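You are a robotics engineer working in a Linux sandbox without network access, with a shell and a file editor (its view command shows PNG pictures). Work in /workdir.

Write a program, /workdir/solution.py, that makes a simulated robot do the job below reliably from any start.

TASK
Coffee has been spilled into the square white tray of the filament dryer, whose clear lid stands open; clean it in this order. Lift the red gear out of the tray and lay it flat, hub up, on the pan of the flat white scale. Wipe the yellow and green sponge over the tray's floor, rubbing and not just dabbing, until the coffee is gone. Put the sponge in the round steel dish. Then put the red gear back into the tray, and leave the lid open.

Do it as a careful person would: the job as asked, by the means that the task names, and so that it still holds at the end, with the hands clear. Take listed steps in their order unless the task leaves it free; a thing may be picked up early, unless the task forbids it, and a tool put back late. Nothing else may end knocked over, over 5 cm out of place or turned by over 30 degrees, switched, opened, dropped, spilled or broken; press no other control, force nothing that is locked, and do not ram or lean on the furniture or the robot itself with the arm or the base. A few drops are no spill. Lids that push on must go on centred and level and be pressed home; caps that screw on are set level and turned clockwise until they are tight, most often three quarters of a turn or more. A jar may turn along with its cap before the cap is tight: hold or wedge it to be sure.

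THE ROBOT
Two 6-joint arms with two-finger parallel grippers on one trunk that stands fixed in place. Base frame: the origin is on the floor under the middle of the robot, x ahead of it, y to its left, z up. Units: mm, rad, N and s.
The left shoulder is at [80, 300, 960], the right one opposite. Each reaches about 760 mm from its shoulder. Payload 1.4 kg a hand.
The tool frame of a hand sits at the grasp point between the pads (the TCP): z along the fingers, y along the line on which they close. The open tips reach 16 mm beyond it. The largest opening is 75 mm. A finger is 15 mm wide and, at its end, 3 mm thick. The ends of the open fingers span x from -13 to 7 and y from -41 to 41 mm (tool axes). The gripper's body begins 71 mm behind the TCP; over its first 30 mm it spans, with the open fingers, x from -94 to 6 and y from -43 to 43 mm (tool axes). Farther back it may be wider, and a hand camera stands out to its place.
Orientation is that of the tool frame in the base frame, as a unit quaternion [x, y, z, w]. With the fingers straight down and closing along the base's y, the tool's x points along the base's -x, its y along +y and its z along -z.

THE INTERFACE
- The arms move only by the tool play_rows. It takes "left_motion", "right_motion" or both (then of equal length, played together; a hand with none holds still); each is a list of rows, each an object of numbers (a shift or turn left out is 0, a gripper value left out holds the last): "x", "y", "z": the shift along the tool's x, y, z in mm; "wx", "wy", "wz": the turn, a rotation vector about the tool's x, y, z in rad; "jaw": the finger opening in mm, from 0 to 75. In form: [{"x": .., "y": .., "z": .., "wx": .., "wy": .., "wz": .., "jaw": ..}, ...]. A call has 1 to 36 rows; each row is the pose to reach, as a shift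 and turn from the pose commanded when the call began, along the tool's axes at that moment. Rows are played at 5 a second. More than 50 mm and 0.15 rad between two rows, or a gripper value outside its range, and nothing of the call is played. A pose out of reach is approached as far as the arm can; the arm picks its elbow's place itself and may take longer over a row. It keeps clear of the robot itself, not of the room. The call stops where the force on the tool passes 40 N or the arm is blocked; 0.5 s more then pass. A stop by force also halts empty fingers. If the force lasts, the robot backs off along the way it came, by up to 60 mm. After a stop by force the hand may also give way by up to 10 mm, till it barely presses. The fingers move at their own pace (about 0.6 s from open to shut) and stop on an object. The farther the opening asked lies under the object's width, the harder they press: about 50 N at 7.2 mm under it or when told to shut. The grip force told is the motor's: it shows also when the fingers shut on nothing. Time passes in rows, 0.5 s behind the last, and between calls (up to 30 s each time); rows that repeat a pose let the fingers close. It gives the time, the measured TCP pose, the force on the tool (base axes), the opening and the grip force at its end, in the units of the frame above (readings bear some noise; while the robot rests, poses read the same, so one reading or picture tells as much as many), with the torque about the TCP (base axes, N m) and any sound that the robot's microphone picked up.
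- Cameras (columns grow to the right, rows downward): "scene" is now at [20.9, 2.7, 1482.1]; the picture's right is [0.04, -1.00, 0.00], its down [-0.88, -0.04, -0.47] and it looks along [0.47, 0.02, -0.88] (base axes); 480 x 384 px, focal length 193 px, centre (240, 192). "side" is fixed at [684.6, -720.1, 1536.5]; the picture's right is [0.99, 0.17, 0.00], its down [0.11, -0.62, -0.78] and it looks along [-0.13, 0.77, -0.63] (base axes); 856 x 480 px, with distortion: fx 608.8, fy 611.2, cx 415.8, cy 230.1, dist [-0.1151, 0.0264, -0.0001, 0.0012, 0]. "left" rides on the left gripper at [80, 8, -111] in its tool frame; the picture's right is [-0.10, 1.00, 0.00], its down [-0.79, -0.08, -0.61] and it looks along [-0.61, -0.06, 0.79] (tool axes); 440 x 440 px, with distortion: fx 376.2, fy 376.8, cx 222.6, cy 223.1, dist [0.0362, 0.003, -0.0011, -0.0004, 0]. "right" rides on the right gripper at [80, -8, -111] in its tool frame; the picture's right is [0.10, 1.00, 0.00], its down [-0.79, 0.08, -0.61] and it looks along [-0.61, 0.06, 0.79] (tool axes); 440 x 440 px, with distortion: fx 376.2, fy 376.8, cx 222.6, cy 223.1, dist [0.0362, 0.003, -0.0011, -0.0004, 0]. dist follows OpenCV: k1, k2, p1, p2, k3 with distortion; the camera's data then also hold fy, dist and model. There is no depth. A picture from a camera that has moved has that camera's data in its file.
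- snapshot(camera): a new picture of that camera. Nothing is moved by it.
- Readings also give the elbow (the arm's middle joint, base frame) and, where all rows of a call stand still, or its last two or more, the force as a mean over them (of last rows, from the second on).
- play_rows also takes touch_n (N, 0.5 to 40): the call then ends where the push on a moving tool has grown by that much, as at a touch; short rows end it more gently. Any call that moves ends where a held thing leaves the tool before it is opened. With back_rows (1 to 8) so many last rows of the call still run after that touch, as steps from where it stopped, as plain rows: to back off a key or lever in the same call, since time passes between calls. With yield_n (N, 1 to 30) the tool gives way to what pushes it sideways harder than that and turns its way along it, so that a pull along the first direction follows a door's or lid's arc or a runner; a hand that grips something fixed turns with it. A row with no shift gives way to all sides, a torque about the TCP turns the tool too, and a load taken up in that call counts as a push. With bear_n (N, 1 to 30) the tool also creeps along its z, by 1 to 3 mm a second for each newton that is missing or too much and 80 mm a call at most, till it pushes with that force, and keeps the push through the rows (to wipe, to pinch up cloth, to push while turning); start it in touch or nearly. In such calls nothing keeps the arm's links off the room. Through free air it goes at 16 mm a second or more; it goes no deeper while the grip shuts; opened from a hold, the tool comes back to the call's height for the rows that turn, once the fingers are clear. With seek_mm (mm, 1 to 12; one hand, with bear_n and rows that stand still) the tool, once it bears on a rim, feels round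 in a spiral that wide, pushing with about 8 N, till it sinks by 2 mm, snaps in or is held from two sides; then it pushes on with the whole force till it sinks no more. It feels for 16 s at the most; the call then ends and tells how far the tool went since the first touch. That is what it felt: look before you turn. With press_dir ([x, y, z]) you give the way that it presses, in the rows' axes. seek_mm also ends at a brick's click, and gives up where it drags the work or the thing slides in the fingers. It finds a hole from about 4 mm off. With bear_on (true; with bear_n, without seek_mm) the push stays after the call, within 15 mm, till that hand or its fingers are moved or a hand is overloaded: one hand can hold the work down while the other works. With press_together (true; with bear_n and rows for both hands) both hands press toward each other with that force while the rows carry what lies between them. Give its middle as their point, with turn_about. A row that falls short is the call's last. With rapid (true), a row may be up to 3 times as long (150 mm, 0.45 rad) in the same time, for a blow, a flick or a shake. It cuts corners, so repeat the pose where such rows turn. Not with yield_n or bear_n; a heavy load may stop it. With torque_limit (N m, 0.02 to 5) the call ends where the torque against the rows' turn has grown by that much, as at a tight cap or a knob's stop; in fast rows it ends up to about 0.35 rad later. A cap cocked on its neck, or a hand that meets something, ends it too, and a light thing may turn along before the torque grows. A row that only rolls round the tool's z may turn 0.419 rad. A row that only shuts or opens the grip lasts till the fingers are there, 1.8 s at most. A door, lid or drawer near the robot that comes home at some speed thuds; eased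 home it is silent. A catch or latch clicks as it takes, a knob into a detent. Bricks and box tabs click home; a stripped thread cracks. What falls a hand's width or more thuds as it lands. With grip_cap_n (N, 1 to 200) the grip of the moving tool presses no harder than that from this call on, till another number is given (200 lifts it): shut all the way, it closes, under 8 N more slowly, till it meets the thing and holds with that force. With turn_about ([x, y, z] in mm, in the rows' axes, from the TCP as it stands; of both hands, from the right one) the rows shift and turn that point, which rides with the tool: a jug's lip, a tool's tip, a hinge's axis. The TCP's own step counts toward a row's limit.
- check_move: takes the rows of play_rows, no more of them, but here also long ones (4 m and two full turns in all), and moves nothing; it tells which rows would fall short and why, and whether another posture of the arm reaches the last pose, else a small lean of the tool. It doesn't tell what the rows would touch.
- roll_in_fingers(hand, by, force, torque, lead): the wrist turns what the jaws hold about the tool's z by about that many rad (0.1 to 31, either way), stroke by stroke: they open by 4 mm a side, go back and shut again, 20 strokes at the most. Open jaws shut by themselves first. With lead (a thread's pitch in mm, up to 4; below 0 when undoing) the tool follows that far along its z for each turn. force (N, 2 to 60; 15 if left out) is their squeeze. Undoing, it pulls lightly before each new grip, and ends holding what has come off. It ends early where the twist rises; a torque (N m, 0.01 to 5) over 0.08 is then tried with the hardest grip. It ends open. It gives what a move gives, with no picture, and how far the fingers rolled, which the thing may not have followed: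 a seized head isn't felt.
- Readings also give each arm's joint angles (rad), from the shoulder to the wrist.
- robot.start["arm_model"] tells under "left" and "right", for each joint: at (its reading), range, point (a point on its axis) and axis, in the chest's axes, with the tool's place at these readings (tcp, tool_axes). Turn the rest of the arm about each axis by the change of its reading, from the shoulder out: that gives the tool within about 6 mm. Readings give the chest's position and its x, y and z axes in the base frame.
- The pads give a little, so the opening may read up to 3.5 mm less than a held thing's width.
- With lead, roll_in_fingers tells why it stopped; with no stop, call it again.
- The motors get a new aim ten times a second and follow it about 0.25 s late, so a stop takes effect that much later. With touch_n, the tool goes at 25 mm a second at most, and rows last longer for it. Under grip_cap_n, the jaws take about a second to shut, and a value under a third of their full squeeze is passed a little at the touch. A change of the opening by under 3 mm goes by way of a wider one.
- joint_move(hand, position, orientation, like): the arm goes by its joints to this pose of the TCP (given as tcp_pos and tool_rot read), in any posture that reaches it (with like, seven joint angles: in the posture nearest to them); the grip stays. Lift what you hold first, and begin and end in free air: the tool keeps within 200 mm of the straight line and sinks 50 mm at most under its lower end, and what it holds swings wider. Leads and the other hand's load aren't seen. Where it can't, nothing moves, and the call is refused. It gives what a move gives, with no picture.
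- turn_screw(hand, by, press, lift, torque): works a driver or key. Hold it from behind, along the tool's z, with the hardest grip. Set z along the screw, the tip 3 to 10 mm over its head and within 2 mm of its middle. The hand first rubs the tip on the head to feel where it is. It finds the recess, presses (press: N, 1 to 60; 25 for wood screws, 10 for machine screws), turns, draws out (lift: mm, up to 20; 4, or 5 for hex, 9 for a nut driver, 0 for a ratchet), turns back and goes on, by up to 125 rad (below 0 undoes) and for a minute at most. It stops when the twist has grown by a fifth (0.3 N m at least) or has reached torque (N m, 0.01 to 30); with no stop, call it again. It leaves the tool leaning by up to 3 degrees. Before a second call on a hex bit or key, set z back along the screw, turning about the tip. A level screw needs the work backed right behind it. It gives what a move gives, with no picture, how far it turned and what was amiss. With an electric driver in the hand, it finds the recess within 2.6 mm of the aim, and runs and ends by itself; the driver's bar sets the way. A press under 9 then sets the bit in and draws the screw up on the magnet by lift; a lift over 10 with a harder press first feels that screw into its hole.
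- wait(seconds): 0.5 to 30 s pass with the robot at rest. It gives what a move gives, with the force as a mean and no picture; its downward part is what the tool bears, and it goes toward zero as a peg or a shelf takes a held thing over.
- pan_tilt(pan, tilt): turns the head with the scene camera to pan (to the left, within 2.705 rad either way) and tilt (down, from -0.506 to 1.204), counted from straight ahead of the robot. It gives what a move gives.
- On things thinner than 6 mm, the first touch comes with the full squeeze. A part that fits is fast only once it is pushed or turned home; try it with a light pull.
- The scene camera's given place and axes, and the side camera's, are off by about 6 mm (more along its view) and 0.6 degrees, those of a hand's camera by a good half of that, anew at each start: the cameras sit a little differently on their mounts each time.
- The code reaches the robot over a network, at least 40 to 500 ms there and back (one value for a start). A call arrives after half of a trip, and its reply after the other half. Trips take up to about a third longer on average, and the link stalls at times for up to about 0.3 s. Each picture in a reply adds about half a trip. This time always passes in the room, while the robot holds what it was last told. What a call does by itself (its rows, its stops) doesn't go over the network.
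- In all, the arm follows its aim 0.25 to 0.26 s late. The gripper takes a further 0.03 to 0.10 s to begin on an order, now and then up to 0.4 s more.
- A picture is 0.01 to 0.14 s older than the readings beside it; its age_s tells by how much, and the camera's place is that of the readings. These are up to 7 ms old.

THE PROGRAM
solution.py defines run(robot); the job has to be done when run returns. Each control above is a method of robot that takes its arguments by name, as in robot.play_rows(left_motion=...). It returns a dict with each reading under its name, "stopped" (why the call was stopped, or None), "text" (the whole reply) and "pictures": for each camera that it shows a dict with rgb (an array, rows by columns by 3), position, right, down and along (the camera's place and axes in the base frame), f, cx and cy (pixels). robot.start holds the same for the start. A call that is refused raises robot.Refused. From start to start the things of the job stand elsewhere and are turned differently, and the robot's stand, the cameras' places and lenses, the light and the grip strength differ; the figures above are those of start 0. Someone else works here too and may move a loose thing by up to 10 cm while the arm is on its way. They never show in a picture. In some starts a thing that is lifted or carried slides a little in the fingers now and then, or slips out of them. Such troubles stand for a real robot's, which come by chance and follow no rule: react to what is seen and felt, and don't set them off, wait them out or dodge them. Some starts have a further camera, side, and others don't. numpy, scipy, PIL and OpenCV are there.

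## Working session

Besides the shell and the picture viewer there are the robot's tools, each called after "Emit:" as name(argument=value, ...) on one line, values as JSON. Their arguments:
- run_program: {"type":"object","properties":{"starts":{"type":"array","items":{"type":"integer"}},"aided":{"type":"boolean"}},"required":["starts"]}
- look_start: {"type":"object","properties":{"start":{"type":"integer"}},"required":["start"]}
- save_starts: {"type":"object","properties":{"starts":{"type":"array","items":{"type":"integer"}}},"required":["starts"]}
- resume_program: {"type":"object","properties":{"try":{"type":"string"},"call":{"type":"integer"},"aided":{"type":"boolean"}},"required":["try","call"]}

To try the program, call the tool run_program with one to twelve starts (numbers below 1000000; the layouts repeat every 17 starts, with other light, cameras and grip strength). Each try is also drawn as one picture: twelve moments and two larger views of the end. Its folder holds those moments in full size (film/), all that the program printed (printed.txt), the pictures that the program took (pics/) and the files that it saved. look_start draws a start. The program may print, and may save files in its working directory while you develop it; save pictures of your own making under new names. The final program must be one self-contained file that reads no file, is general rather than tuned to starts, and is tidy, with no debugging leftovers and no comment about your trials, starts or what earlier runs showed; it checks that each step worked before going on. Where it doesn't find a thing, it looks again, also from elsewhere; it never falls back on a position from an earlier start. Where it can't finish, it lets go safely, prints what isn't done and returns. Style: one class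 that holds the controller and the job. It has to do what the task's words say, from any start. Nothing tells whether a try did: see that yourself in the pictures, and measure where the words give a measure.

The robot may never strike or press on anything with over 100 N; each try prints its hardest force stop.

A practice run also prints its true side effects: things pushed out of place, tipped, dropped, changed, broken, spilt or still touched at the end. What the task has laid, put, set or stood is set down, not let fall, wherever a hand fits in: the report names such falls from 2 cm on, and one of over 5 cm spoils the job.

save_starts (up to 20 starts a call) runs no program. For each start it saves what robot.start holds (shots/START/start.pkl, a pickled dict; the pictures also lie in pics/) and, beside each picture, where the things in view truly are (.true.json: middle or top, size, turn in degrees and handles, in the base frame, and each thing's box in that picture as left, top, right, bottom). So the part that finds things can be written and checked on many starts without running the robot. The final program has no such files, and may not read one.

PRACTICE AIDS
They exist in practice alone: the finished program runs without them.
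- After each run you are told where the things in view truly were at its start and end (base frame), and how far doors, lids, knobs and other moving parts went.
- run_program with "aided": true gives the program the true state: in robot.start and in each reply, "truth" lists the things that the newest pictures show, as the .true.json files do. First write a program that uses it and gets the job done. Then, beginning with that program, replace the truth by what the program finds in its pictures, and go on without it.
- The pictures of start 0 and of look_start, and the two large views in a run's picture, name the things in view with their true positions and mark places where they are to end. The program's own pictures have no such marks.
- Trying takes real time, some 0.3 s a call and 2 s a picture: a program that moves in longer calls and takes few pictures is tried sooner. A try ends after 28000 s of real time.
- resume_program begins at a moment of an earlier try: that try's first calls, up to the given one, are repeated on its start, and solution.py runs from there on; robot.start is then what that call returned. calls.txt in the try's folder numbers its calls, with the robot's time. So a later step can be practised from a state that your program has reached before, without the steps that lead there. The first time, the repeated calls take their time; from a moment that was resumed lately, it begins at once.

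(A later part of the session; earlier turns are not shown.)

Emit:
run_program(starts=[201,202,203,210], aided=true)

```text
start 201: the program ran to its end; ended at 299 s after 210 calls; force stops 0; side effects: none; picture: runs/007_start201/film.png
truly, at the start (base frame, mm): printed gear middle [530.0, 99.0, 818.0], turned -45.0 degrees; parts scale pan top [356.0, 151.0, 778.0], turned -45.0 degrees; sponge middle [503.0, -197.0, 776.0]; marble dish middle [688.0, -168.0, 781.0], turned -138.0 degrees; dryer chamber top [530.0, 35.0, 809.0], turned -45.0 degrees; printed bearing block middle [361.0, 346.0, 771.0], turned -45.0 degrees; printer stop key middle [508.0, 353.0, 790.0], slid to -0.0 (shut 0.0, open 2.0); parts scale middle [343.0, 138.0, 769.0], turned -45.0 degrees; build plate middle [488.0, 488.0, 847.0], turned -45.0 degrees; bed carriage middle [488.0, 488.0, 836.0], slid to 0.0 (shut 0.0, open 130.0); filament dryer lid middle [632.0, 137.0, 940.0], turned to 105.0 degrees (shut 0.0, open 105.0); filament spool middle [216.0, 499.0, 782.0], turned -25.0 degrees; parts scale tare button middle [321.0, 38.0, 779.0], slid to -0.0 (shut 0.0, open 2.0); filament printer middle [553.0, 522.0, 943.0], turned -45.0 degrees; print head middle [531.0, 531.0, 1017.0], slid to 0.0 (shut -60.0, open 60.0); print head cable middle [561.0, 456.0, 1094.0]
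truly, at the end (base frame, mm): printed gear middle [328.0, 129.0, 787.0], turned -64.0 degrees; parts scale pan top [356.0, 151.0, 778.0], turned -45.0 degrees; sponge middle [503.0, -197.0, 776.0]; marble dish middle [688.0, -168.0, 781.0], turned -138.0 degrees; dryer chamber top [530.0, 35.0, 809.0], turned -45.0 degrees; printed bearing block middle [361.0, 346.0, 771.0], turned -45.0 degrees; filament spool middle [216.0, 499.0, 782.0], turned -25.0 degrees; parts scale middle [343.0, 138.0, 769.0], turned -45.0 degrees; build plate middle [488.0, 488.0, 847.0], turned -45.0 degrees; bed carriage middle [488.0, 488.0, 836.0], slid to 0.0 (shut 0.0, open 130.0); print head middle [531.0, 531.0, 1017.0], slid to 0.0 (shut -60.0, open 60.0); glue stick middle [308.0, 612.0, 808.0], turned -45.0 degrees; print head cable middle [561.0, 456.0, 1094.0]; parts scale tare button middle [321.0, 38.0, 779.0], slid to -0.0 (shut 0.0, open 2.0); filament tube middle [511.0, 548.0, 1114.0]; printer gantry middle [540.0, 572.0, 1027.0], slid to 0.0 (shut 0.0, open 135.0)
truly, parts that move: printer stop key slides from 0 (shut) to 2 (open) mm: -0 at the start, -0 to -0 on the way, -0 at the end; bed carriage slides from 0 (shut) to 130 (open) mm: 0 at the start, 0 to 0 on the way, 0 at the end; filament dryer lid turns from 0 (shut) to 105 (open) degrees: 105 at the start, 105 to 105 on the way, 105 at the end; parts scale tare button slides from 0 (shut) to 2 (open) mm: -0 at the start, -0 to -0 on the way, -0 at the end; print head slides from -60 (shut) to 60 (open) mm: 0 at the start, 0 to 0 on the way, 0 at the end; turntable switch turns from -12 (shut) to 12 (open) degrees: -12 at the start, -12 to -12 on the way, -12 at the end; turntable plate turns from 0 (shut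) to 360 (open) degrees: 0 at the start, 0 to 0 on the way, 0 at the end; top drawer unit drawer slides from 0 (shut) to 455 (open) mm: 0 at the start, 0 to 0 on the way, 0 at the end
Traceback (most recent call last):
  File "solution.py", line 1047, in run
    else: c.job()
          ~~~~~^^
  File "solution.py", line 990, in job
    self.put_gear(self.on_pan, 35)
    ~~~~~~~~~~~~~^^^^^^^^^^^^^^^^^
  File "solution.py", line 796, in put_gear
    raise RuntimeError("the gear would not come to its place")
RuntimeError: the gear would not come to its place

start 202: the program ran to its end; ended at 379 s after 191 calls; force stops 0; side effects: none; picture: runs/007_start202/film.png
truly, at the start (base frame, mm): printed gear middle [566.0, 134.0, 818.0], turned -45.0 degrees; parts scale pan top [391.0, 186.0, 778.0], turned -45.0 degrees; sponge middle [537.0, -133.0, 776.0]; marble dish middle [696.0, -71.0, 781.0], turned -139.0 degrees; dryer chamber top [566.0, 71.0, 809.0], turned -45.0 degrees; printed bearing block middle [396.0, 382.0, 771.0], turned -45.0 degrees; parts scale middle [378.0, 173.0, 769.0], turned -45.0 degrees; print key middle [519.0, 413.0, 790.0], slid to -0.0 (shut 0.0, open 2.0); printer stop key middle [544.0, 388.0, 790.0], slid to -0.0 (shut 0.0, open 2.0); parts scale tare button middle [356.0, 74.0, 779.0], slid to -0.0 (shut 0.0, open 2.0); build plate middle [523.0, 523.0, 847.0], turned -45.0 degrees; bed carriage middle [523.0, 523.0, 836.0], slid to 0.0 (shut 0.0, open 130.0); filament dryer switch middle [447.0, 51.0, 785.0], turned to -12.0 degrees (shut -12.0, open 12.0); filament spool middle [251.0, 534.0, 782.0], turned -25.0 degrees; filament dryer middle [566.0, 71.0, 802.0], turned -45.0 degrees; filament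 dryer lid middle [667.0, 172.0, 940.0], turned to 105.0 degrees (shut 0.0, open 105.0)
truly, at the end (base frame, mm): printed gear middle [572.0, 106.0, 818.0], turned -41.0 degrees; parts scale pan top [391.0, 186.0, 778.0], turned -45.0 degrees; sponge middle [705.0, -69.0, 790.0]; marble dish middle [696.0, -71.0, 781.0], turned -139.0 degrees; dryer chamber top [566.0, 71.0, 809.0], turned -45.0 degrees; printed bearing block middle [396.0, 382.0, 771.0], turned -45.0 degrees; parts scale middle [378.0, 173.0, 769.0], turned -45.0 degrees; filament spool middle [251.0, 534.0, 782.0], turned -25.0 degrees; print key middle [519.0, 413.0, 790.0], slid to -0.0 (shut 0.0, open 2.0); printer stop key middle [544.0, 388.0, 790.0], slid to -0.0 (shut 0.0, open 2.0); parts scale tare button middle [356.0, 74.0, 779.0], slid to -0.0 (shut 0.0, open 2.0); build plate middle [523.0, 523.0, 847.0], turned -45.0 degrees; bed carriage middle [523.0, 523.0, 836.0], slid to 0.0 (shut 0.0, open 130.0); filament dryer switch middle [447.0, 51.0, 785.0], turned to -12.0 degrees (shut -12.0, open 12.0); glue stick middle [343.0, 647.0, 808.0], turned -45.0 degrees; print head cable middle [597.0, 492.0, 1094.0]
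truly, parts that move: print key slides from 0 (shut) to 2 (open) mm: -0 at the start, -0 to -0 on the way, -0 at the end; printer stop key slides from 0 (shut) to 2 (open) mm: -0 at the start, -0 to -0 on the way, -0 at the end; parts scale tare button slides from 0 (shut) to 2 (open) mm: -0 at the start, -0 to -0 on the way, -0 at the end; bed carriage slides from 0 (shut) to 130 (open) mm: 0 at the start, 0 to 0 on the way, 0 at the end; filament dryer switch turns from -12 (shut) to 12 (open) degrees: -12 at the start, -12 to -12 on the way, -12 at the end; filament dryer lid turns from 0 (shut) to 105 (open) degrees: 105 at the start, 105 to 105 on the way, 105 at the end; print head slides from -60 (shut) to 60 (open) mm: 0 at the start, 0 to 0 on the way, 0 at the end; turntable switch turns from -12 (shut) to 12 (open) degrees: -12 at the start, -12 to -12 on the way, -12 at the end

start 203: the program ran to its end; ended at 296 s after 206 calls; force stops 3, the hardest at 40 N; side effects: none; picture: runs/007_start203/film.png
truly, at the start (base frame, mm): printed gear middle [601.0, 99.0, 818.0], turned -45.0 degrees; parts scale pan top [426.0, 151.0, 778.0], turned -45.0 degrees; sponge middle [531.0, -153.0, 776.0]; marble dish middle [700.0, -225.0, 781.0], turned 123.0 degrees; dryer chamber top [601.0, 35.0, 809.0], turned -45.0 degrees; printed bearing block middle [431.0, 346.0, 771.0], turned -45.0 degrees; print key middle [554.0, 378.0, 790.0], slid to -0.0 (shut 0.0, open 2.0); parts scale middle [414.0, 138.0, 769.0], turned -45.0 degrees; printer stop key middle [579.0, 353.0, 790.0], slid to -0.0 (shut 0.0, open 2.0); build plate middle [559.0, 488.0, 847.0], turned -45.0 degrees; filament spool middle [286.0, 499.0, 782.0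], turned -25.0 degrees; bed carriage middle [559.0, 488.0, 836.0], slid to 0.0 (shut 0.0, open 130.0); parts scale tare button middle [392.0, 38.0, 779.0], slid to -0.0 (shut 0.0, open 2.0); glue stick middle [378.0, 612.0, 808.0], turned -45.0 degrees; filament printer middle [624.0, 522.0, 943.0], turned -45.0 degrees; print head middle [601.0, 531.0, 1017.0], slid to 0.0 (shut -60.0, open 60.0)
truly, at the end (base frame, mm): printed gear middle [396.0, 121.0, 787.0], turned -49.0 degrees; parts scale pan top [426.0, 151.0, 778.0], turned -45.0 degrees; sponge middle [531.0, -153.0, 776.0]; marble dish middle [700.0, -225.0, 781.0], turned 123.0 degrees; dryer chamber top [601.0, 35.0, 809.0], turned -45.0 degrees; printed bearing block middle [431.0, 346.0, 771.0], turned -45.0 degrees; filament spool middle [286.0, 499.0, 782.0], turned -25.0 degrees; parts scale middle [414.0, 138.0, 769.0], turned -45.0 degrees; build plate middle [559.0, 488.0, 847.0], turned -45.0 degrees; bed carriage middle [559.0, 488.0, 836.0], slid to 0.0 (shut 0.0, open 130.0); glue stick middle [378.0, 612.0, 808.0], turned -45.0 degrees; parts scale tare button middle [392.0, 38.0, 779.0], slid to -0.0 (shut 0.0, open 2.0); print head middle [601.0, 531.0, 1017.0], slid to 0.0 (shut -60.0, open 60.0); print head cable middle [632.0, 456.0, 1094.0]; filament dryer switch middle [482.0, 15.0, 785.0], turned to -12.0 degrees (shut -12.0, open 12.0); filament tube middle [582.0, 548.0, 1114.0]
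truly, parts that move: print key slides from 0 (shut) to 2 (open) mm: -0 at the start, -0 to -0 on the way, -0 at the end; printer stop key slides from 0 (shut) to 2 (open) mm: -0 at the start, -0 to -0 on the way, -0 at the end; bed carriage slides from 0 (shut) to 130 (open) mm: 0 at the start, 0 to 0 on the way, 0 at the end; parts scale tare button slides from 0 (shut) to 2 (open) mm: -0 at the start, -0 to -0 on the way, -0 at the end; print head slides from -60 (shut) to 60 (open) mm: 0 at the start, 0 to 0 on the way, 0 at the end; filament dryer lid turns from 0 (shut) to 105 (open) degrees: 105 at the start, 105 to 105 on the way, 105 at the end; turntable switch turns from -12 (shut) to 12 (open) degrees: -12 at the start, -12 to -12 on the way, -12 at the end; turntable plate turns from 0 (shut) to 360 (open) degrees: 0 at the start, 0 to 0 on the way, 0 at the end
Traceback (most recent call last):
  File "solution.py", line 1047, in run
    else: c.job()
          ~~~~~^^
  File "solution.py", line 990, in job
    self.put_gear(self.on_pan, 35)
    ~~~~~~~~~~~~~^^^^^^^^^^^^^^^^^
  File "solution.py", line 796, in put_gear
    raise RuntimeError("the gear would not come to its place")
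RuntimeError: the gear would not come to its place

start 210: the program ran to its end; ended at 129 s after 105 calls; force stops 0; side effects: none; picture: runs/007_start210/film.png
truly, at the start (base frame, mm): printed gear middle [636.0, 134.0, 818.0], turned -45.0 degrees; parts scale pan top [462.0, 186.0, 778.0], turned -45.0 degrees; sponge middle [646.0, -194.0, 776.0]; marble dish middle [795.0, -107.0, 781.0], turned 125.0 degrees; dryer chamber top [636.0, 71.0, 809.0], turned -45.0 degrees; printed bearing block middle [467.0, 382.0, 771.0], turned -45.0 degrees; parts scale middle [449.0, 173.0, 769.0], turned -45.0 degrees; parts scale tare button middle [427.0, 74.0, 779.0], slid to -0.0 (shut 0.0, open 2.0); filament spool middle [322.0, 534.0, 782.0], turned -25.0 degrees; build plate middle [594.0, 523.0, 847.0], turned -45.0 degrees; bed carriage middle [594.0, 523.0, 836.0], slid to 0.0 (shut 0.0, open 130.0); filament dryer middle [636.0, 71.0, 802.0], turned -45.0 degrees; glue stick middle [414.0, 647.0, 808.0], turned -45.0 degrees; filament dryer lid middle [738.0, 172.0, 940.0], turned to 105.0 degrees (shut 0.0, open 105.0); filament printer middle [659.0, 557.0, 943.0], turned -45.0 degrees; print head middle [637.0, 566.0, 1017.0], slid to 0.0 (shut -60.0, open 60.0)
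truly, at the end (base frame, mm): printed gear middle [636.0, 134.0, 818.0], turned -45.0 degrees; parts scale pan top [462.0, 186.0, 778.0], turned -45.0 degrees; sponge middle [646.0, -194.0, 776.0]; marble dish middle [795.0, -107.0, 781.0], turned 125.0 degrees; dryer chamber top [636.0, 71.0, 809.0], turned -45.0 degrees; printed bearing block middle [467.0, 382.0, 771.0], turned -45.0 degrees; filament spool middle [322.0, 534.0, 782.0], turned -25.0 degrees; parts scale middle [449.0, 173.0, 769.0], turned -45.0 degrees; parts scale tare button middle [427.0, 74.0, 779.0], slid to -0.0 (shut 0.0, open 2.0); glue stick middle [414.0, 647.0, 808.0], turned -45.0 degrees; build plate middle [594.0, 523.0, 847.0], turned -45.0 degrees; bed carriage middle [594.0, 523.0, 836.0], slid to 0.0 (shut 0.0, open 130.0); print head middle [637.0, 566.0, 1017.0], slid to 0.0 (shut -60.0, open 60.0); print head cable middle [667.0, 492.0, 1094.0]; filament tube middle [617.0, 584.0, 1114.0]
truly, parts that move: parts scale tare button slides from 0 (shut) to 2 (open) mm: -0 at the start, -0 to -0 on the way, -0 at the end; bed carriage slides from 0 (shut) to 130 (open) mm: 0 at the start, 0 to 0 on the way, 0 at the end; filament dryer lid turns from 0 (shut) to 105 (open) degrees: 105 at the start, 105 to 105 on the way, 105 at the end; print head slides from -60 (shut) to 60 (open) mm: 0 at the start, 0 to 0 on the way, 0 at the end; turntable plate turns from 0 (shut) to 360 (open) degrees: 0 at the start, 0 to 0 on the way, 0 at the end; top drawer unit drawer slides from 0 (shut) to 455 (open) mm: 0 at the start, 0 to 0 on the way, 0 at the end
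Traceback (most recent call last):
  File "solution.py", line 1047, in run
    else: c.job()
          ~~~~~^^
  File "solution.py", line 990, in job
    self.put_gear(self.on_pan, 35)
    ~~~~~~~~~~~~~^^^^^^^^^^^^^^^^^
  File "solution.py", line 796, in put_gear
    raise RuntimeError("the gear would not come to its place")
RuntimeError: the gear would not come to its place
```

```bash
cd /workdir; ls; wc -l src/*.py; cat build.sh; cat src/debug.py; ls runs; ls runs/007_start201
```

```text
build.sh
dev
pics
runs
shots
solution.py
src
start0
v
   52 src/debug.py
   15 src/e1.py
   10 src/e2.py
  998 src/main.py
 1075 total
#!/bin/sh
# build.sh [extra files]: practice build with logging
cd /workdir; cat src/main.py src/debug.py "$@" > solution.py


import pickle as _pickle, traceback as _tb, sys as _sys
class Debug(TrayCleaner):
    def __init__(self, robot):
        self.lines = []; self.log = [('start', robot.start)]; self.n = 0; self.truth = {}
        super().__init__(robot)
    def note(self, *a):
        self.lines.append(' '.join(np.array2string(np.asarray(x), precision=1, suppress_small=True, separator=',').replace(' ', '') if isinstance(x, (np.ndarray, list, tuple)) else ('%.2f' % x if isinstance(x, (float, np.floating)) else str(x)) for x in a))
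    def call(self, name, **k):
        r = super().call(name, **k); self.n += 1
        f = _sys._getframe(1); st = []
        while f and f.f_code.co_name not in ('run', 'job'):
            if f.f_code.co_name not in st and f.f_code.co_name not in ('call', 'play', 'move', 'look', 'f', '<lambda>', 'overview'): st.append(f.f_code.co_name)
            f = f.f_back
        self.where = '<'.join(st[:2])
        self.log.append((f'{self.n} {self.where}', {a: b for a, b in r.items() if a != 'text' or r.get('stopped') or 'bear_n' in k}))
        for t in r.get('truth') or []: self.truth[t['name']] = t
        if name == 'snapshot': self.note(self.n, 'snap', k['camera'], self.where)
        return r
    def play(self, hand, path, **k):
        p0 = self.pose(hand)[0]
        ok = super().play(hand, path, **k); p, R = self.pose(hand); r = self.state
        self.note(self.n, '%.1fs' % r['time_s'], hand[0], self.where, 'to', path[-1][0].round(), 'd', np.linalg.norm(path[-1][0] - p0).round(), 'err', p - path[-1][0], np.degrees(np.linalg.norm(turn_of(R @ path[-1][1].T))).round(1), 'F', r[hand + '_ft_force'], 'jaw', r[hand + '_opening'], r[hand + '_grip_force'], r['stopped'] or '')
        return ok
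    def save(self):
        open('log.txt', 'w').write('\n'.join(self.lines) + '\n')
        _pickle.dump(self.log, open('log.pkl', 'wb'))
        _pickle.dump({k: v for k, v in self.__dict__.items() if k not in ('robot', 'state', 'log', 'lines')}, open('state.pkl', 'wb'))
def _wrap(name, show):
    base = getattr(TrayCleaner, name)
    def f(self, *a, **k):
        r = base(self, *a, **k); self.note('   ', name, *show(self, r, a)); return r
    setattr(Debug, name, f)
_wrap('fit_tray', lambda s, r, a: [r[0]])
_wrap('calibrate_mount', lambda s, r, a: [r, s.mount[a[0]]])
_wrap('register', lambda s, r, a: [s.offset[a[0]], np.degrees(turn_of(s.twist[a[0]]))])
_wrap('fit_outline', lambda s, r, a: [r[1], np.degrees(turn_of(r[0])), r[2], 'tool', (r[1] - s.pose(a[0].camera)[0]) @ s.pose(a[0].camera)[1]])
_wrap('grip', lambda s, r, a: [s.n, a[1], r, s.state[a[0] + '_grip_force'], s.pose(a[0])[0], s.state['stopped']])
_wrap('find', lambda s, r, a: [a[0], *(r if isinstance(r, tuple) else [r])])
_wrap('coffee', lambda s, r, a: [len(r), s.in_tray(r.mean(0)) if len(r) else ''])
_wrap('spot_pan', lambda s, r, a: [r])
_wrap('spot_dish', lambda s, r, a: [r])
_wrap('best_pose', lambda s, r, a: [None] if r is None else [r[0], r[1], 'head', bearing(r[2][:, 1]) - 90, 'tilt', np.degrees(np.arccos(-r[2][2, 2])), 'gap', s.clearance(r[1], r[2], a[2]), *r[3:]])
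def run(robot):
    c = Debug(robot)
    try:
        if 'experiment' in globals(): experiment(c)
        else: c.job()
    except Exception:
        print(_tb.format_exc()[-900:])
    finally: c.save()
002_start0
003_start101
003_start102
003_start103
003_start104
003_start105
003_start106
003_start107
003_start108
003_start109
003_start110
003_start111
003_start112
004_start0
005_start0
006_start0
007_start201
007_start202
007_start203
007_start210
calls.txt
film
film.png
log.pkl
log.txt
pics
printed.txt
solution.py
state.pkl
```

```bash
cd /workdir; sed -n 1,420p src/main.py
```

```text
"""Clean spilt coffee out of the filament dryer's tray with two arms.

The left hand moves the gear, the right hand works the sponge. The head camera
lays out the bench; each hand then measures its own pose error on the tray and
steers by its own camera. Units: mm, N, and degrees for headings and tilts.
"""
from types import SimpleNamespace

import cv2
import numpy as np
from scipy.spatial.transform import Rotation

UP = np.array([0.0, 0.0, 1.0])

# Heights over the room's floor.
BENCH = 760.0
TRAY_FLOOR, TRAY_RIM = BENCH + 49.0, BENCH + 85.3
PAN = BENCH + 18.0
DISH_FLOOR, DISH_RIM = BENCH + 12.0, BENCH + 42.0

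# Sizes of the things.
TRAY_INNER, TRAY_OUTER, SLOT_PITCH = 90.5, 94.2, 10.55
GEAR_RADIUS, GEAR_DISC, HUB_RADIUS, HUB_TOP = 29.4, 10.0, 8.0, 18.0
SPONGE_LENGTH, SPONGE_WIDTH, SPONGE_HEIGHT = 95.0, 63.3, 32.0

# The robot.
SHOULDER = {"left": np.array([60.0, 300.0, 0.0]), "right": np.array([60.0, -300.0, 0.0])}
PARK = {"left": np.array([290.0, 320.0, 960.0]), "right": np.array([320.0, -340.0, 950.0])}
HEAD_POSES = ((0.0, 0.95), (-0.25, 0.85), (0.25, 1.05))
OPEN, HUB_JAW, SPONGE_JAW = 75.0, 36.0, 36.0
FINGERTIP = np.array([[5.0, 0.0, 16.0], [-3.0, 0.0, 16.0]])
# Points on the hand in the tool's axes; a finger's are counted from its pad.
FINGER = np.vstack([np.linspace([5, 2, 16], [6, 11, -35], 6), np.linspace([6, 11, -35], [6, 24, -60], 4),
                    np.linspace([-3, 2, 16], [-45, 5, -35], 6), np.linspace([-45, 5, -35], [-70, 24, -60], 4)])
BODY = np.array([[x, y, z] for x in (-94, -44, 6) for y in (-43, 0, 43) for z in (-71, -101, -140)]
                + [[x, y, z] for x in (30, 55, 77, 105) for y in (-22, 22) for z in (-107, -135)], float)
TRAVEL = TRAY_RIM + 45.0
ATTEMPTS = 7

STEP, LINE, END = 0, 1, 2


def turn(vector):
    return Rotation.from_rotvec(vector).as_matrix()


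def turn_of(matrix):
    return Rotation.from_matrix(matrix).as_rotvec()


def yawed(angle):
    return turn(np.radians(angle) * UP)


def ahead(angle):
    return yawed(angle)[:, 0]


def bearing(vector):
    return np.degrees(np.arctan2(vector[1], vector[0]))


def at_height(point, z):
    return np.array([point[0], point[1], z], float)


def apart(a, b):
    return np.linalg.norm(np.asarray(a)[..., :2] - np.asarray(b)[..., :2], axis=-1)


def arc(radius, z, angles):
    a = np.radians(angles)
    return np.c_[radius * np.cos(a), radius * np.sin(a), np.full(len(a), z)]


def ring(radius, z, count=72):
    return arc(radius, z, np.arange(count) * 360 / count)


def grid(half, step):
    line = np.arange(-half, half + step / 2, step)
    return np.stack(np.meshgrid(line, line), -1).reshape(-1, 2)


def patch(centre, half, step):
    return np.pad(grid(half, step) + centre[:2], ((0, 0), (0, 1)))


def posture(heading, tilt, bank=0.0):
    """Tool axes with the fingers down, leant out by tilt toward heading."""
    lean = Rotation.from_euler("ZXY", [heading, bank, -tilt], degrees=True)
    return lean.as_matrix() @ np.diag([-1.0, 1.0, -1.0])


class TrayCleaner:
    """The controller of both arms and the job."""

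    def __init__(self, robot):
        self.robot = robot
        self.state = robot.start
        self.offset = {hand: np.zeros(3) for hand in PARK}
        self.twist = {hand: np.eye(3) for hand in PARK}
        self.mount = {hand: np.zeros(3) for hand in PARK}
        self.head = None
        self.held = {hand: None for hand in PARK}
        self.tray = self.tray_yaw = self.pan = self.dish = self.gear = self.sponge = None

    # ---------------------------------------------------------------- motion

    def call(self, name, **arguments):
        reply = getattr(self.robot, name)(**arguments)
        if "left_tcp_pos" in reply:
            self.state = reply
        return reply

    def reading(self, hand):
        return (np.array(self.state[hand + "_tcp_pos"], float),
                Rotation.from_quat(self.state[hand + "_tool_rot"]).as_matrix())

    def pose(self, hand):
        """Where the tool is: the reading plus the error measured on the tray."""
        place, axes = self.reading(hand)
        return place + self.offset[hand], axes @ self.twist[hand]

    def reaches(self, hand, place, axes, spare=8.0):
        """Whether the arm's links and wrist limits allow this pose."""
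        axes = axes @ self.twist[hand].T
        fingers = axes[:, 2]
        wrist = (place - self.offset[hand] - 166.4 * fingers - 43.7 * axes[:, 0]
                 - SHOULDER[hand] - np.array(self.state["chest position"]))
        out = ahead(bearing(wrist))
        side = np.cross(UP, out)
        link = fingers - (fingers @ side) * side
        link /= np.linalg.norm(link)
        joint = wrist - 74.0 * link - 20.0 * out
        span, upper, fore = np.linalg.norm(joint), 264.0, 252.2
        if not 130 < span < upper + fore - spare:
            return False
        forearm = (np.arctan2(joint[2], joint @ out)
                   - np.arccos((fore ** 2 + span ** 2 - upper ** 2) / (2 * fore * span)))
        pitch = np.degrees(forearm - np.arctan2(link[2], link @ out))
        return -70 < pitch < 98 and abs(fingers @ side) < 0.99

    def least_tilt(self, hand, places, heading, start=0):
        """The most upright lean from start on with which all places are reached."""
        return next((tilt for tilt in range(start, 72)
                     if all(self.reaches(hand, p, posture(heading, tilt)) for p in places)), 72)

    def clearance(self, place, axes, jaw):
        """The least gap between the hand and the dryer, its lid, the dish or the bench."""
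        finger = FINGER + [0, jaw / 2, 0]
        points = np.vstack([finger, finger * [1, -1, 1], BODY]) @ axes.T + place
        x, y = self.in_tray(points)[:, :2].T
        z = points[:, 2]
        outside = np.hypot(np.maximum(abs(x) - TRAY_OUTER, 0), np.maximum(abs(y) - TRAY_OUTER, 0))
        inside = np.maximum(TRAY_INNER - np.maximum(abs(x), abs(y)), 0)
        walls = np.hypot(outside + inside, np.maximum(z - TRAY_RIM, 0))
        lid = np.hypot(np.maximum(98 + 0.27 * np.maximum(z - TRAY_RIM, 0) - y, 0),
                       np.maximum(abs(x) - TRAY_OUTER, 0))
        dish = np.hypot(np.maximum(abs(apart(points, self.dish) - 71) - 4, 0), np.maximum(z - DISH_RIM, 0))
        return min(walls.min(), lid.min(), dish.min(), z[-len(BODY):].min() - BENCH)

    def best_pose(self, hand, options, jaw):
        """Of (cost, place, axes, ...) the cheapest that is in reach with room for the hand."""
        best, least = None, np.inf
        for option in sorted(options, key=lambda option: option[0]):
            cost, place, axes = option[:3]
            if cost >= least:
                break
            if all(self.reaches(hand, at_height(place, z), axes, 5) for z in (place[2], TRAVEL)):
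                gap = self.clearance(place, axes, jaw)
                cost += 3 * max(9 - gap, 0)
                if gap > 2 and cost < least:
                    best, least = option, cost
        return best

    def play(self, hand, path, jaw=None, step=35.0, **options):
        """One call along a list of (place, axes), counted from where the tool is."""
        origin, start = self.pose(hand)
        frame = self.reading(hand)[1]
        rows, last = [], np.zeros(6)
        for place, axes in path:
            goal = np.r_[(place - origin) @ frame, turn_of(axes @ start.T) @ frame]
            change = goal - last
            count = max(np.linalg.norm(change[:3]) / step, np.linalg.norm(change[3:]) / 0.13, 1)
            count = int(np.ceil(count))
            shares = np.arange(1, count + 1) / count
            if len(path) == 1:
                shares = np.r_[0.3 / count, (np.arange(1, count) + 0.05) / count, 1 - 0.25 / count, 1]
            rows += [last + share * change for share in shares]
            last = goal
        rows = [dict(zip(("x", "y", "z", "wx", "wy", "wz"), map(float, row))) for row in rows + [last]]
        if jaw is not None:
            rows[0]["jaw"] = float(jaw)
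        return not self.call("play_rows", **{hand + "_motion": rows}, **options)["stopped"]

    def move(self, hand, place, axes, within=(8, 8, 8), tries=5, **options):
        """Go to a pose, making up for the soft joints' lag till it is met within (ahead, aside, up)."""
        level = yawed(bearing(axes[:, 1]) - 90)
        for _ in range(tries):
            if not self.play(hand, [(place, axes)], **options):
                return False
            if np.all(np.abs((self.pose(hand)[0] - place) @ level) < within):
                break
        return True

    def touch_down(self, hand, place, axes, lowest):
        """Sink at this place in small steps till the tool stops following."""
        lag = 0.0
        for _ in range(9):
            height = self.pose(hand)[0][2]
            if height < lowest + 1.5 or lag > 13:
                break
            aim = max(height - 8, lowest - 1)
            if not self.play(hand, [(at_height(place, aim), axes)], step=8):
                return False
            lag = max(lag + self.pose(hand)[0][2] - aim - 1, 0)
        return True

    def grip(self, hand, jaw, **options):
        self.call("play_rows", **{hand + "_motion": [{"jaw": float(jaw)}] * 3}, **options)
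        return self.state[hand + "_opening"]

    def rise(self, hand, height, axes=None):
        place, now = self.pose(hand)
        if place[2] > height - 6:
            return True
        return self.move(hand, at_height(place, height), now if axes is None else axes,
                         within=(30, 30, 7), step=20)

    def park(self, hand):
        if np.linalg.norm(self.reading(hand)[0] - PARK[hand]) > 30:
            self.rise(hand, TRAVEL)
            self.move(hand, PARK[hand] + self.offset[hand], posture(0, 0), within=(17, 17, 17), step=45)

    # --------------------------------------------------------------- cameras

    def look(self, camera):
        picture = self.call("snapshot", camera=camera)["pictures"][camera]
        axes = turn(turn_of(np.array([picture[k] for k in ("right", "down", "along")]).T))
        place = np.array(picture["position"], float)
        if camera in PARK:
            tcp, tool = self.reading(camera)
            error = tool @ self.twist[camera] @ tool.T
            place = tcp + self.offset[camera] + error @ (place + axes @ self.mount[camera] - tcp)
            axes = error @ axes
        rgb = np.asarray(picture["rgb"], np.float32)
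        hsv = cv2.cvtColor(cv2.GaussianBlur(rgb, (0, 0), 0.6) / 255, cv2.COLOR_RGB2HSV)
        log = np.log(rgb + 10)
        return SimpleNamespace(
            camera=camera, place=place, axes=axes,
            focal=np.array([picture["f"], picture.get("fy", picture["f"])], float),
            centre=np.array([picture["cx"], picture["cy"]], float) - 0.5,
            dist=np.array(picture.get("dist", np.zeros(5)), float),
            hue=hsv[..., 0], saturation=hsv[..., 1], value=hsv[..., 2],
            light=log[..., :2].mean(2), warmth=log[..., 0] - log[..., 2], yellow=log[..., 1] - log[..., 2])

    def overview(self, number=0):
        """A picture from the head, in one of its poses."""
        if self.head != number:
            self.call("pan_tilt", pan=HEAD_POSES[number][0], tilt=HEAD_POSES[number][1])
            self.call("wait", seconds=0.5)
            self.head = number
        return self.look("scene")

    @staticmethod
    def project(view, points):
        local = (points - view.place) @ view.axes
        depth = np.maximum(local[..., 2], 1.0)
        x, y = local[..., 0] / depth, local[..., 1] / depth
        k1, k2, p1, p2 = view.dist[:4]
        r2 = np.minimum(x * x + y * y, 2.0)
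        gain = 1 + k1 * r2 + k2 * r2 * r2
        bent = np.stack([x * gain + 2 * p1 * x * y + p2 * (r2 + 2 * x * x),
                         y * gain + p1 * (r2 + 2 * y * y) + 2 * p2 * x * y], -1)
        return bent * view.focal + view.centre

    @staticmethod
    def sights(view, pixels):
        """Lines of sight in the camera's axes, at unit depth."""
        bent = (np.array(pixels, float).reshape(-1, 1, 2) - view.centre) / view.focal
        flat = cv2.undistortPoints(bent, np.eye(3), view.dist)[:, 0]
        return np.c_[flat, np.ones(len(flat))]

    def on_level(self, view, pixels, z):
        rays = self.sights(view, pixels) @ view.axes.T
        return view.place + rays * ((z - view.place[2]) / np.minimum(rays[:, 2:], -0.01))

    @staticmethod
    def sample(image, pixels):
        flat = np.asarray(pixels, np.float32).reshape(-1, 2)
        table = np.pad(flat, ((0, -len(flat) % 1024), (0, 0))).reshape(-1, 1024, 2)
        values = cv2.remap(image, table, None, cv2.INTER_LINEAR, borderMode=cv2.BORDER_REPLICATE)
        return values.reshape(-1, *image.shape[2:])[:len(flat)].reshape(
            *np.shape(pixels)[:-1], *image.shape[2:])

    @staticmethod
    def coloured(view, low, high, saturation):
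        return (((view.hue - low) % 360 < high - low) & (view.saturation > saturation)
                & (view.value > 0.08))

    def red(self, view):
        return self.coloured(view, -25, 14, 0.45)

    def green(self, view):
        return self.coloured(view, 80, 160, 0.24)

    def brown(self, view):
        return self.coloured(view, 16, 44, 0.4)

    @staticmethod
    def blobs(mask, least):
        count, labels, stats, _ = cv2.connectedComponentsWithStats(mask.astype(np.uint8))
        return [labels == k for k in range(1, count) if stats[k, cv2.CC_STAT_AREA] >= least]

    @staticmethod
    def unhidden(view):
        """1 where a hand camera's picture isn't taken up by the dark gripper."""
        dark = (view.value < 0.45 * np.percentile(view.value, 92)) & (view.saturation < 0.35)
        dark = cv2.morphologyEx(dark.astype(np.uint8), cv2.MORPH_OPEN, np.ones((7, 7), np.uint8))
        dark[[0, -1]] = dark[:, [0, -1]] = 1
        return 1 - cv2.dilate(dark, np.ones((7, 7), np.uint8)).astype(np.float32)

    # ---------------------------------------------- the bench, from the head

    def contrast(self, view, image, pairs, centres, yaw, level, seen=None):
        """For each centre, how well the pairs' first points outshine their second."""
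        pixels = self.project(view, (pairs @ yawed(yaw).T)[:, None] + centres[:, None])
        bright, dark = self.sample(image, pixels)
        weight = np.ones(bright.shape) if seen is None else self.sample(seen, pixels).min(0)
        return ((weight * np.tanh((bright - dark) / level)).sum(1)
                / np.maximum(weight.sum(1), 0.7 * weight.shape[1]))

    def match_box(self, view, half, top, centres, yaws):
        """Centre, yaw and score of a white box's outline against the bluish bench."""
        def pairs(yaw, gap):
            sides = []
            for k in range(4):
                edge = np.c_[np.full(8, half[k % 2]), np.linspace(-0.85, 0.85, 8) * half[1 - k % 2]]
                far = ahead(yaw + 90 * k) @ (centres.mean(0) - view.place) > 0
                edge = np.c_[edge, np.full(8, top if far else BENCH + 8)] @ yawed(90 * k).T
                sides.append([edge - gap * ahead(90 * k), edge + gap * ahead(90 * k)])
            return np.concatenate(sides, 1)

        stages = ((cv2.GaussianBlur(view.warmth, (0, 0), 1.2), 11, 0.04), (view.warmth, 4, 0.08))
        for image, gap, level in stages:
            scores = np.array([self.contrast(view, image, pairs(yaw, gap), centres, yaw, level)
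                               for yaw in yaws])
            row, column = np.unravel_index(scores.argmax(), scores.shape)
            centre, yaw = centres[column], yaws[row]
            centres, yaws = patch(centre, 16, 2), yaw + np.arange(-8, 8.5, 1.0)
        return centre, yaw, scores.max()

    def spots(self, view, mask, z, area):
        """Coloured patches of about this area within reach: (middle, outline) of each."""
        found = []
        for blob in self.blobs(mask, 8):
            points = self.on_level(view, np.argwhere(blob)[:, ::-1], z)
            middle = points.mean(0)
            sight = middle - view.place
            pixel = (sight @ view.axes[:, 2]) ** 3 / view.focal.prod() / abs(sight[2])
            in_reach = min(apart(middle, base) for base in SHOULDER.values()) < 760
            if 0.45 < len(points) * pixel / area < 1.9 and in_reach and middle[0] > 150:
                found.append((middle, points))
        return found

    def spot_gears(self, view, level):
        area = np.pi * GEAR_RADIUS ** 2
        return [at_height(middle, level)
                for middle, points in self.spots(view, self.red(view), level + 7, area)
                if apart(points, middle).max() < 1.7 * GEAR_RADIUS]

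    def spot_sponges(self, view, level):
        found = []
        area = SPONGE_LENGTH * SPONGE_WIDTH
        for middle, points in self.spots(view, self.green(view), level + SPONGE_HEIGHT - 1, area):
            _, (a, b), angle = cv2.minAreaRect(points[:, :2].astype(np.float32))
            if max(a, b) < 1.4 * SPONGE_LENGTH:
                found.append((at_height(middle, level), angle + (0 if a > b else 90)))
        return found

    def spot_tray(self, view):
        """The tray around the gear, with its y axis toward the bluish lid."""
        fits = [self.match_box(view, (95, 95), TRAY_RIM, patch(gear, 90, 10), np.arange(0, 90, 10))
                for gear in self.spot_gears(view, TRAY_FLOOR)]
        centre, yaw, score = max(fits, key=lambda fit: fit[2], default=(None, 0, 0))
        if score < 0.45:
            return None
        lid = np.array([[x, 98 + 0.27 * z, TRAY_RIM + z] for x in (-60, 0, 60) for z in (50, 140)])

        def warmth(angle):
            return np.median(self.sample(view.warmth, self.project(view, lid @ yawed(angle).T + centre)))

        return at_height(centre, TRAY_FLOOR), min(yaw + np.arange(-180, 180, 90), key=warmth)

    def beside_tray(self, half, step):
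        centres = patch(self.tray, half, step)
        return centres[(np.abs(self.in_tray(centres))[:, :2].max(1) > 155) & (centres[:, 0] > 200)]

    def spot_pan(self, view):
        """The middle of the scale's pan, which lies away from its display."""
        centre, yaw, score = self.match_box(view, (85, 110), PAN, self.beside_tray(380, 12),
                                            np.arange(0, 180, 12))
        if score < 0.38:
            return None
        strip = np.array([[x, y, PAN] for x in range(-64, 65, 4) for y in range(-96, -67, 4)])

        def print_on(angle):
            return self.sample(view.light, self.project(view, strip @ yawed(angle).T + centre)).std()

        return at_height(centre + 18 * ahead(max(yaw, yaw + 180, key=print_on) + 90), PAN)

    def spot_dish(self, view):
        """The dish: an even grey floor inside a dark wall with a bright far rim."""
        def pairs(gap):
            floor, side, far = (np.r_[a:b:10, -a:-b:-10] for a, b in ((25, 176), (45, 116), (5, 26)))
            return np.array([np.vstack([arc(58 - s * gap, DISH_FLOOR, floor),
                                        arc(72 + s * gap, DISH_RIM, side),
                                        arc(58 + s * 10, DISH_RIM, far)]) for s in (1, -1)])
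```

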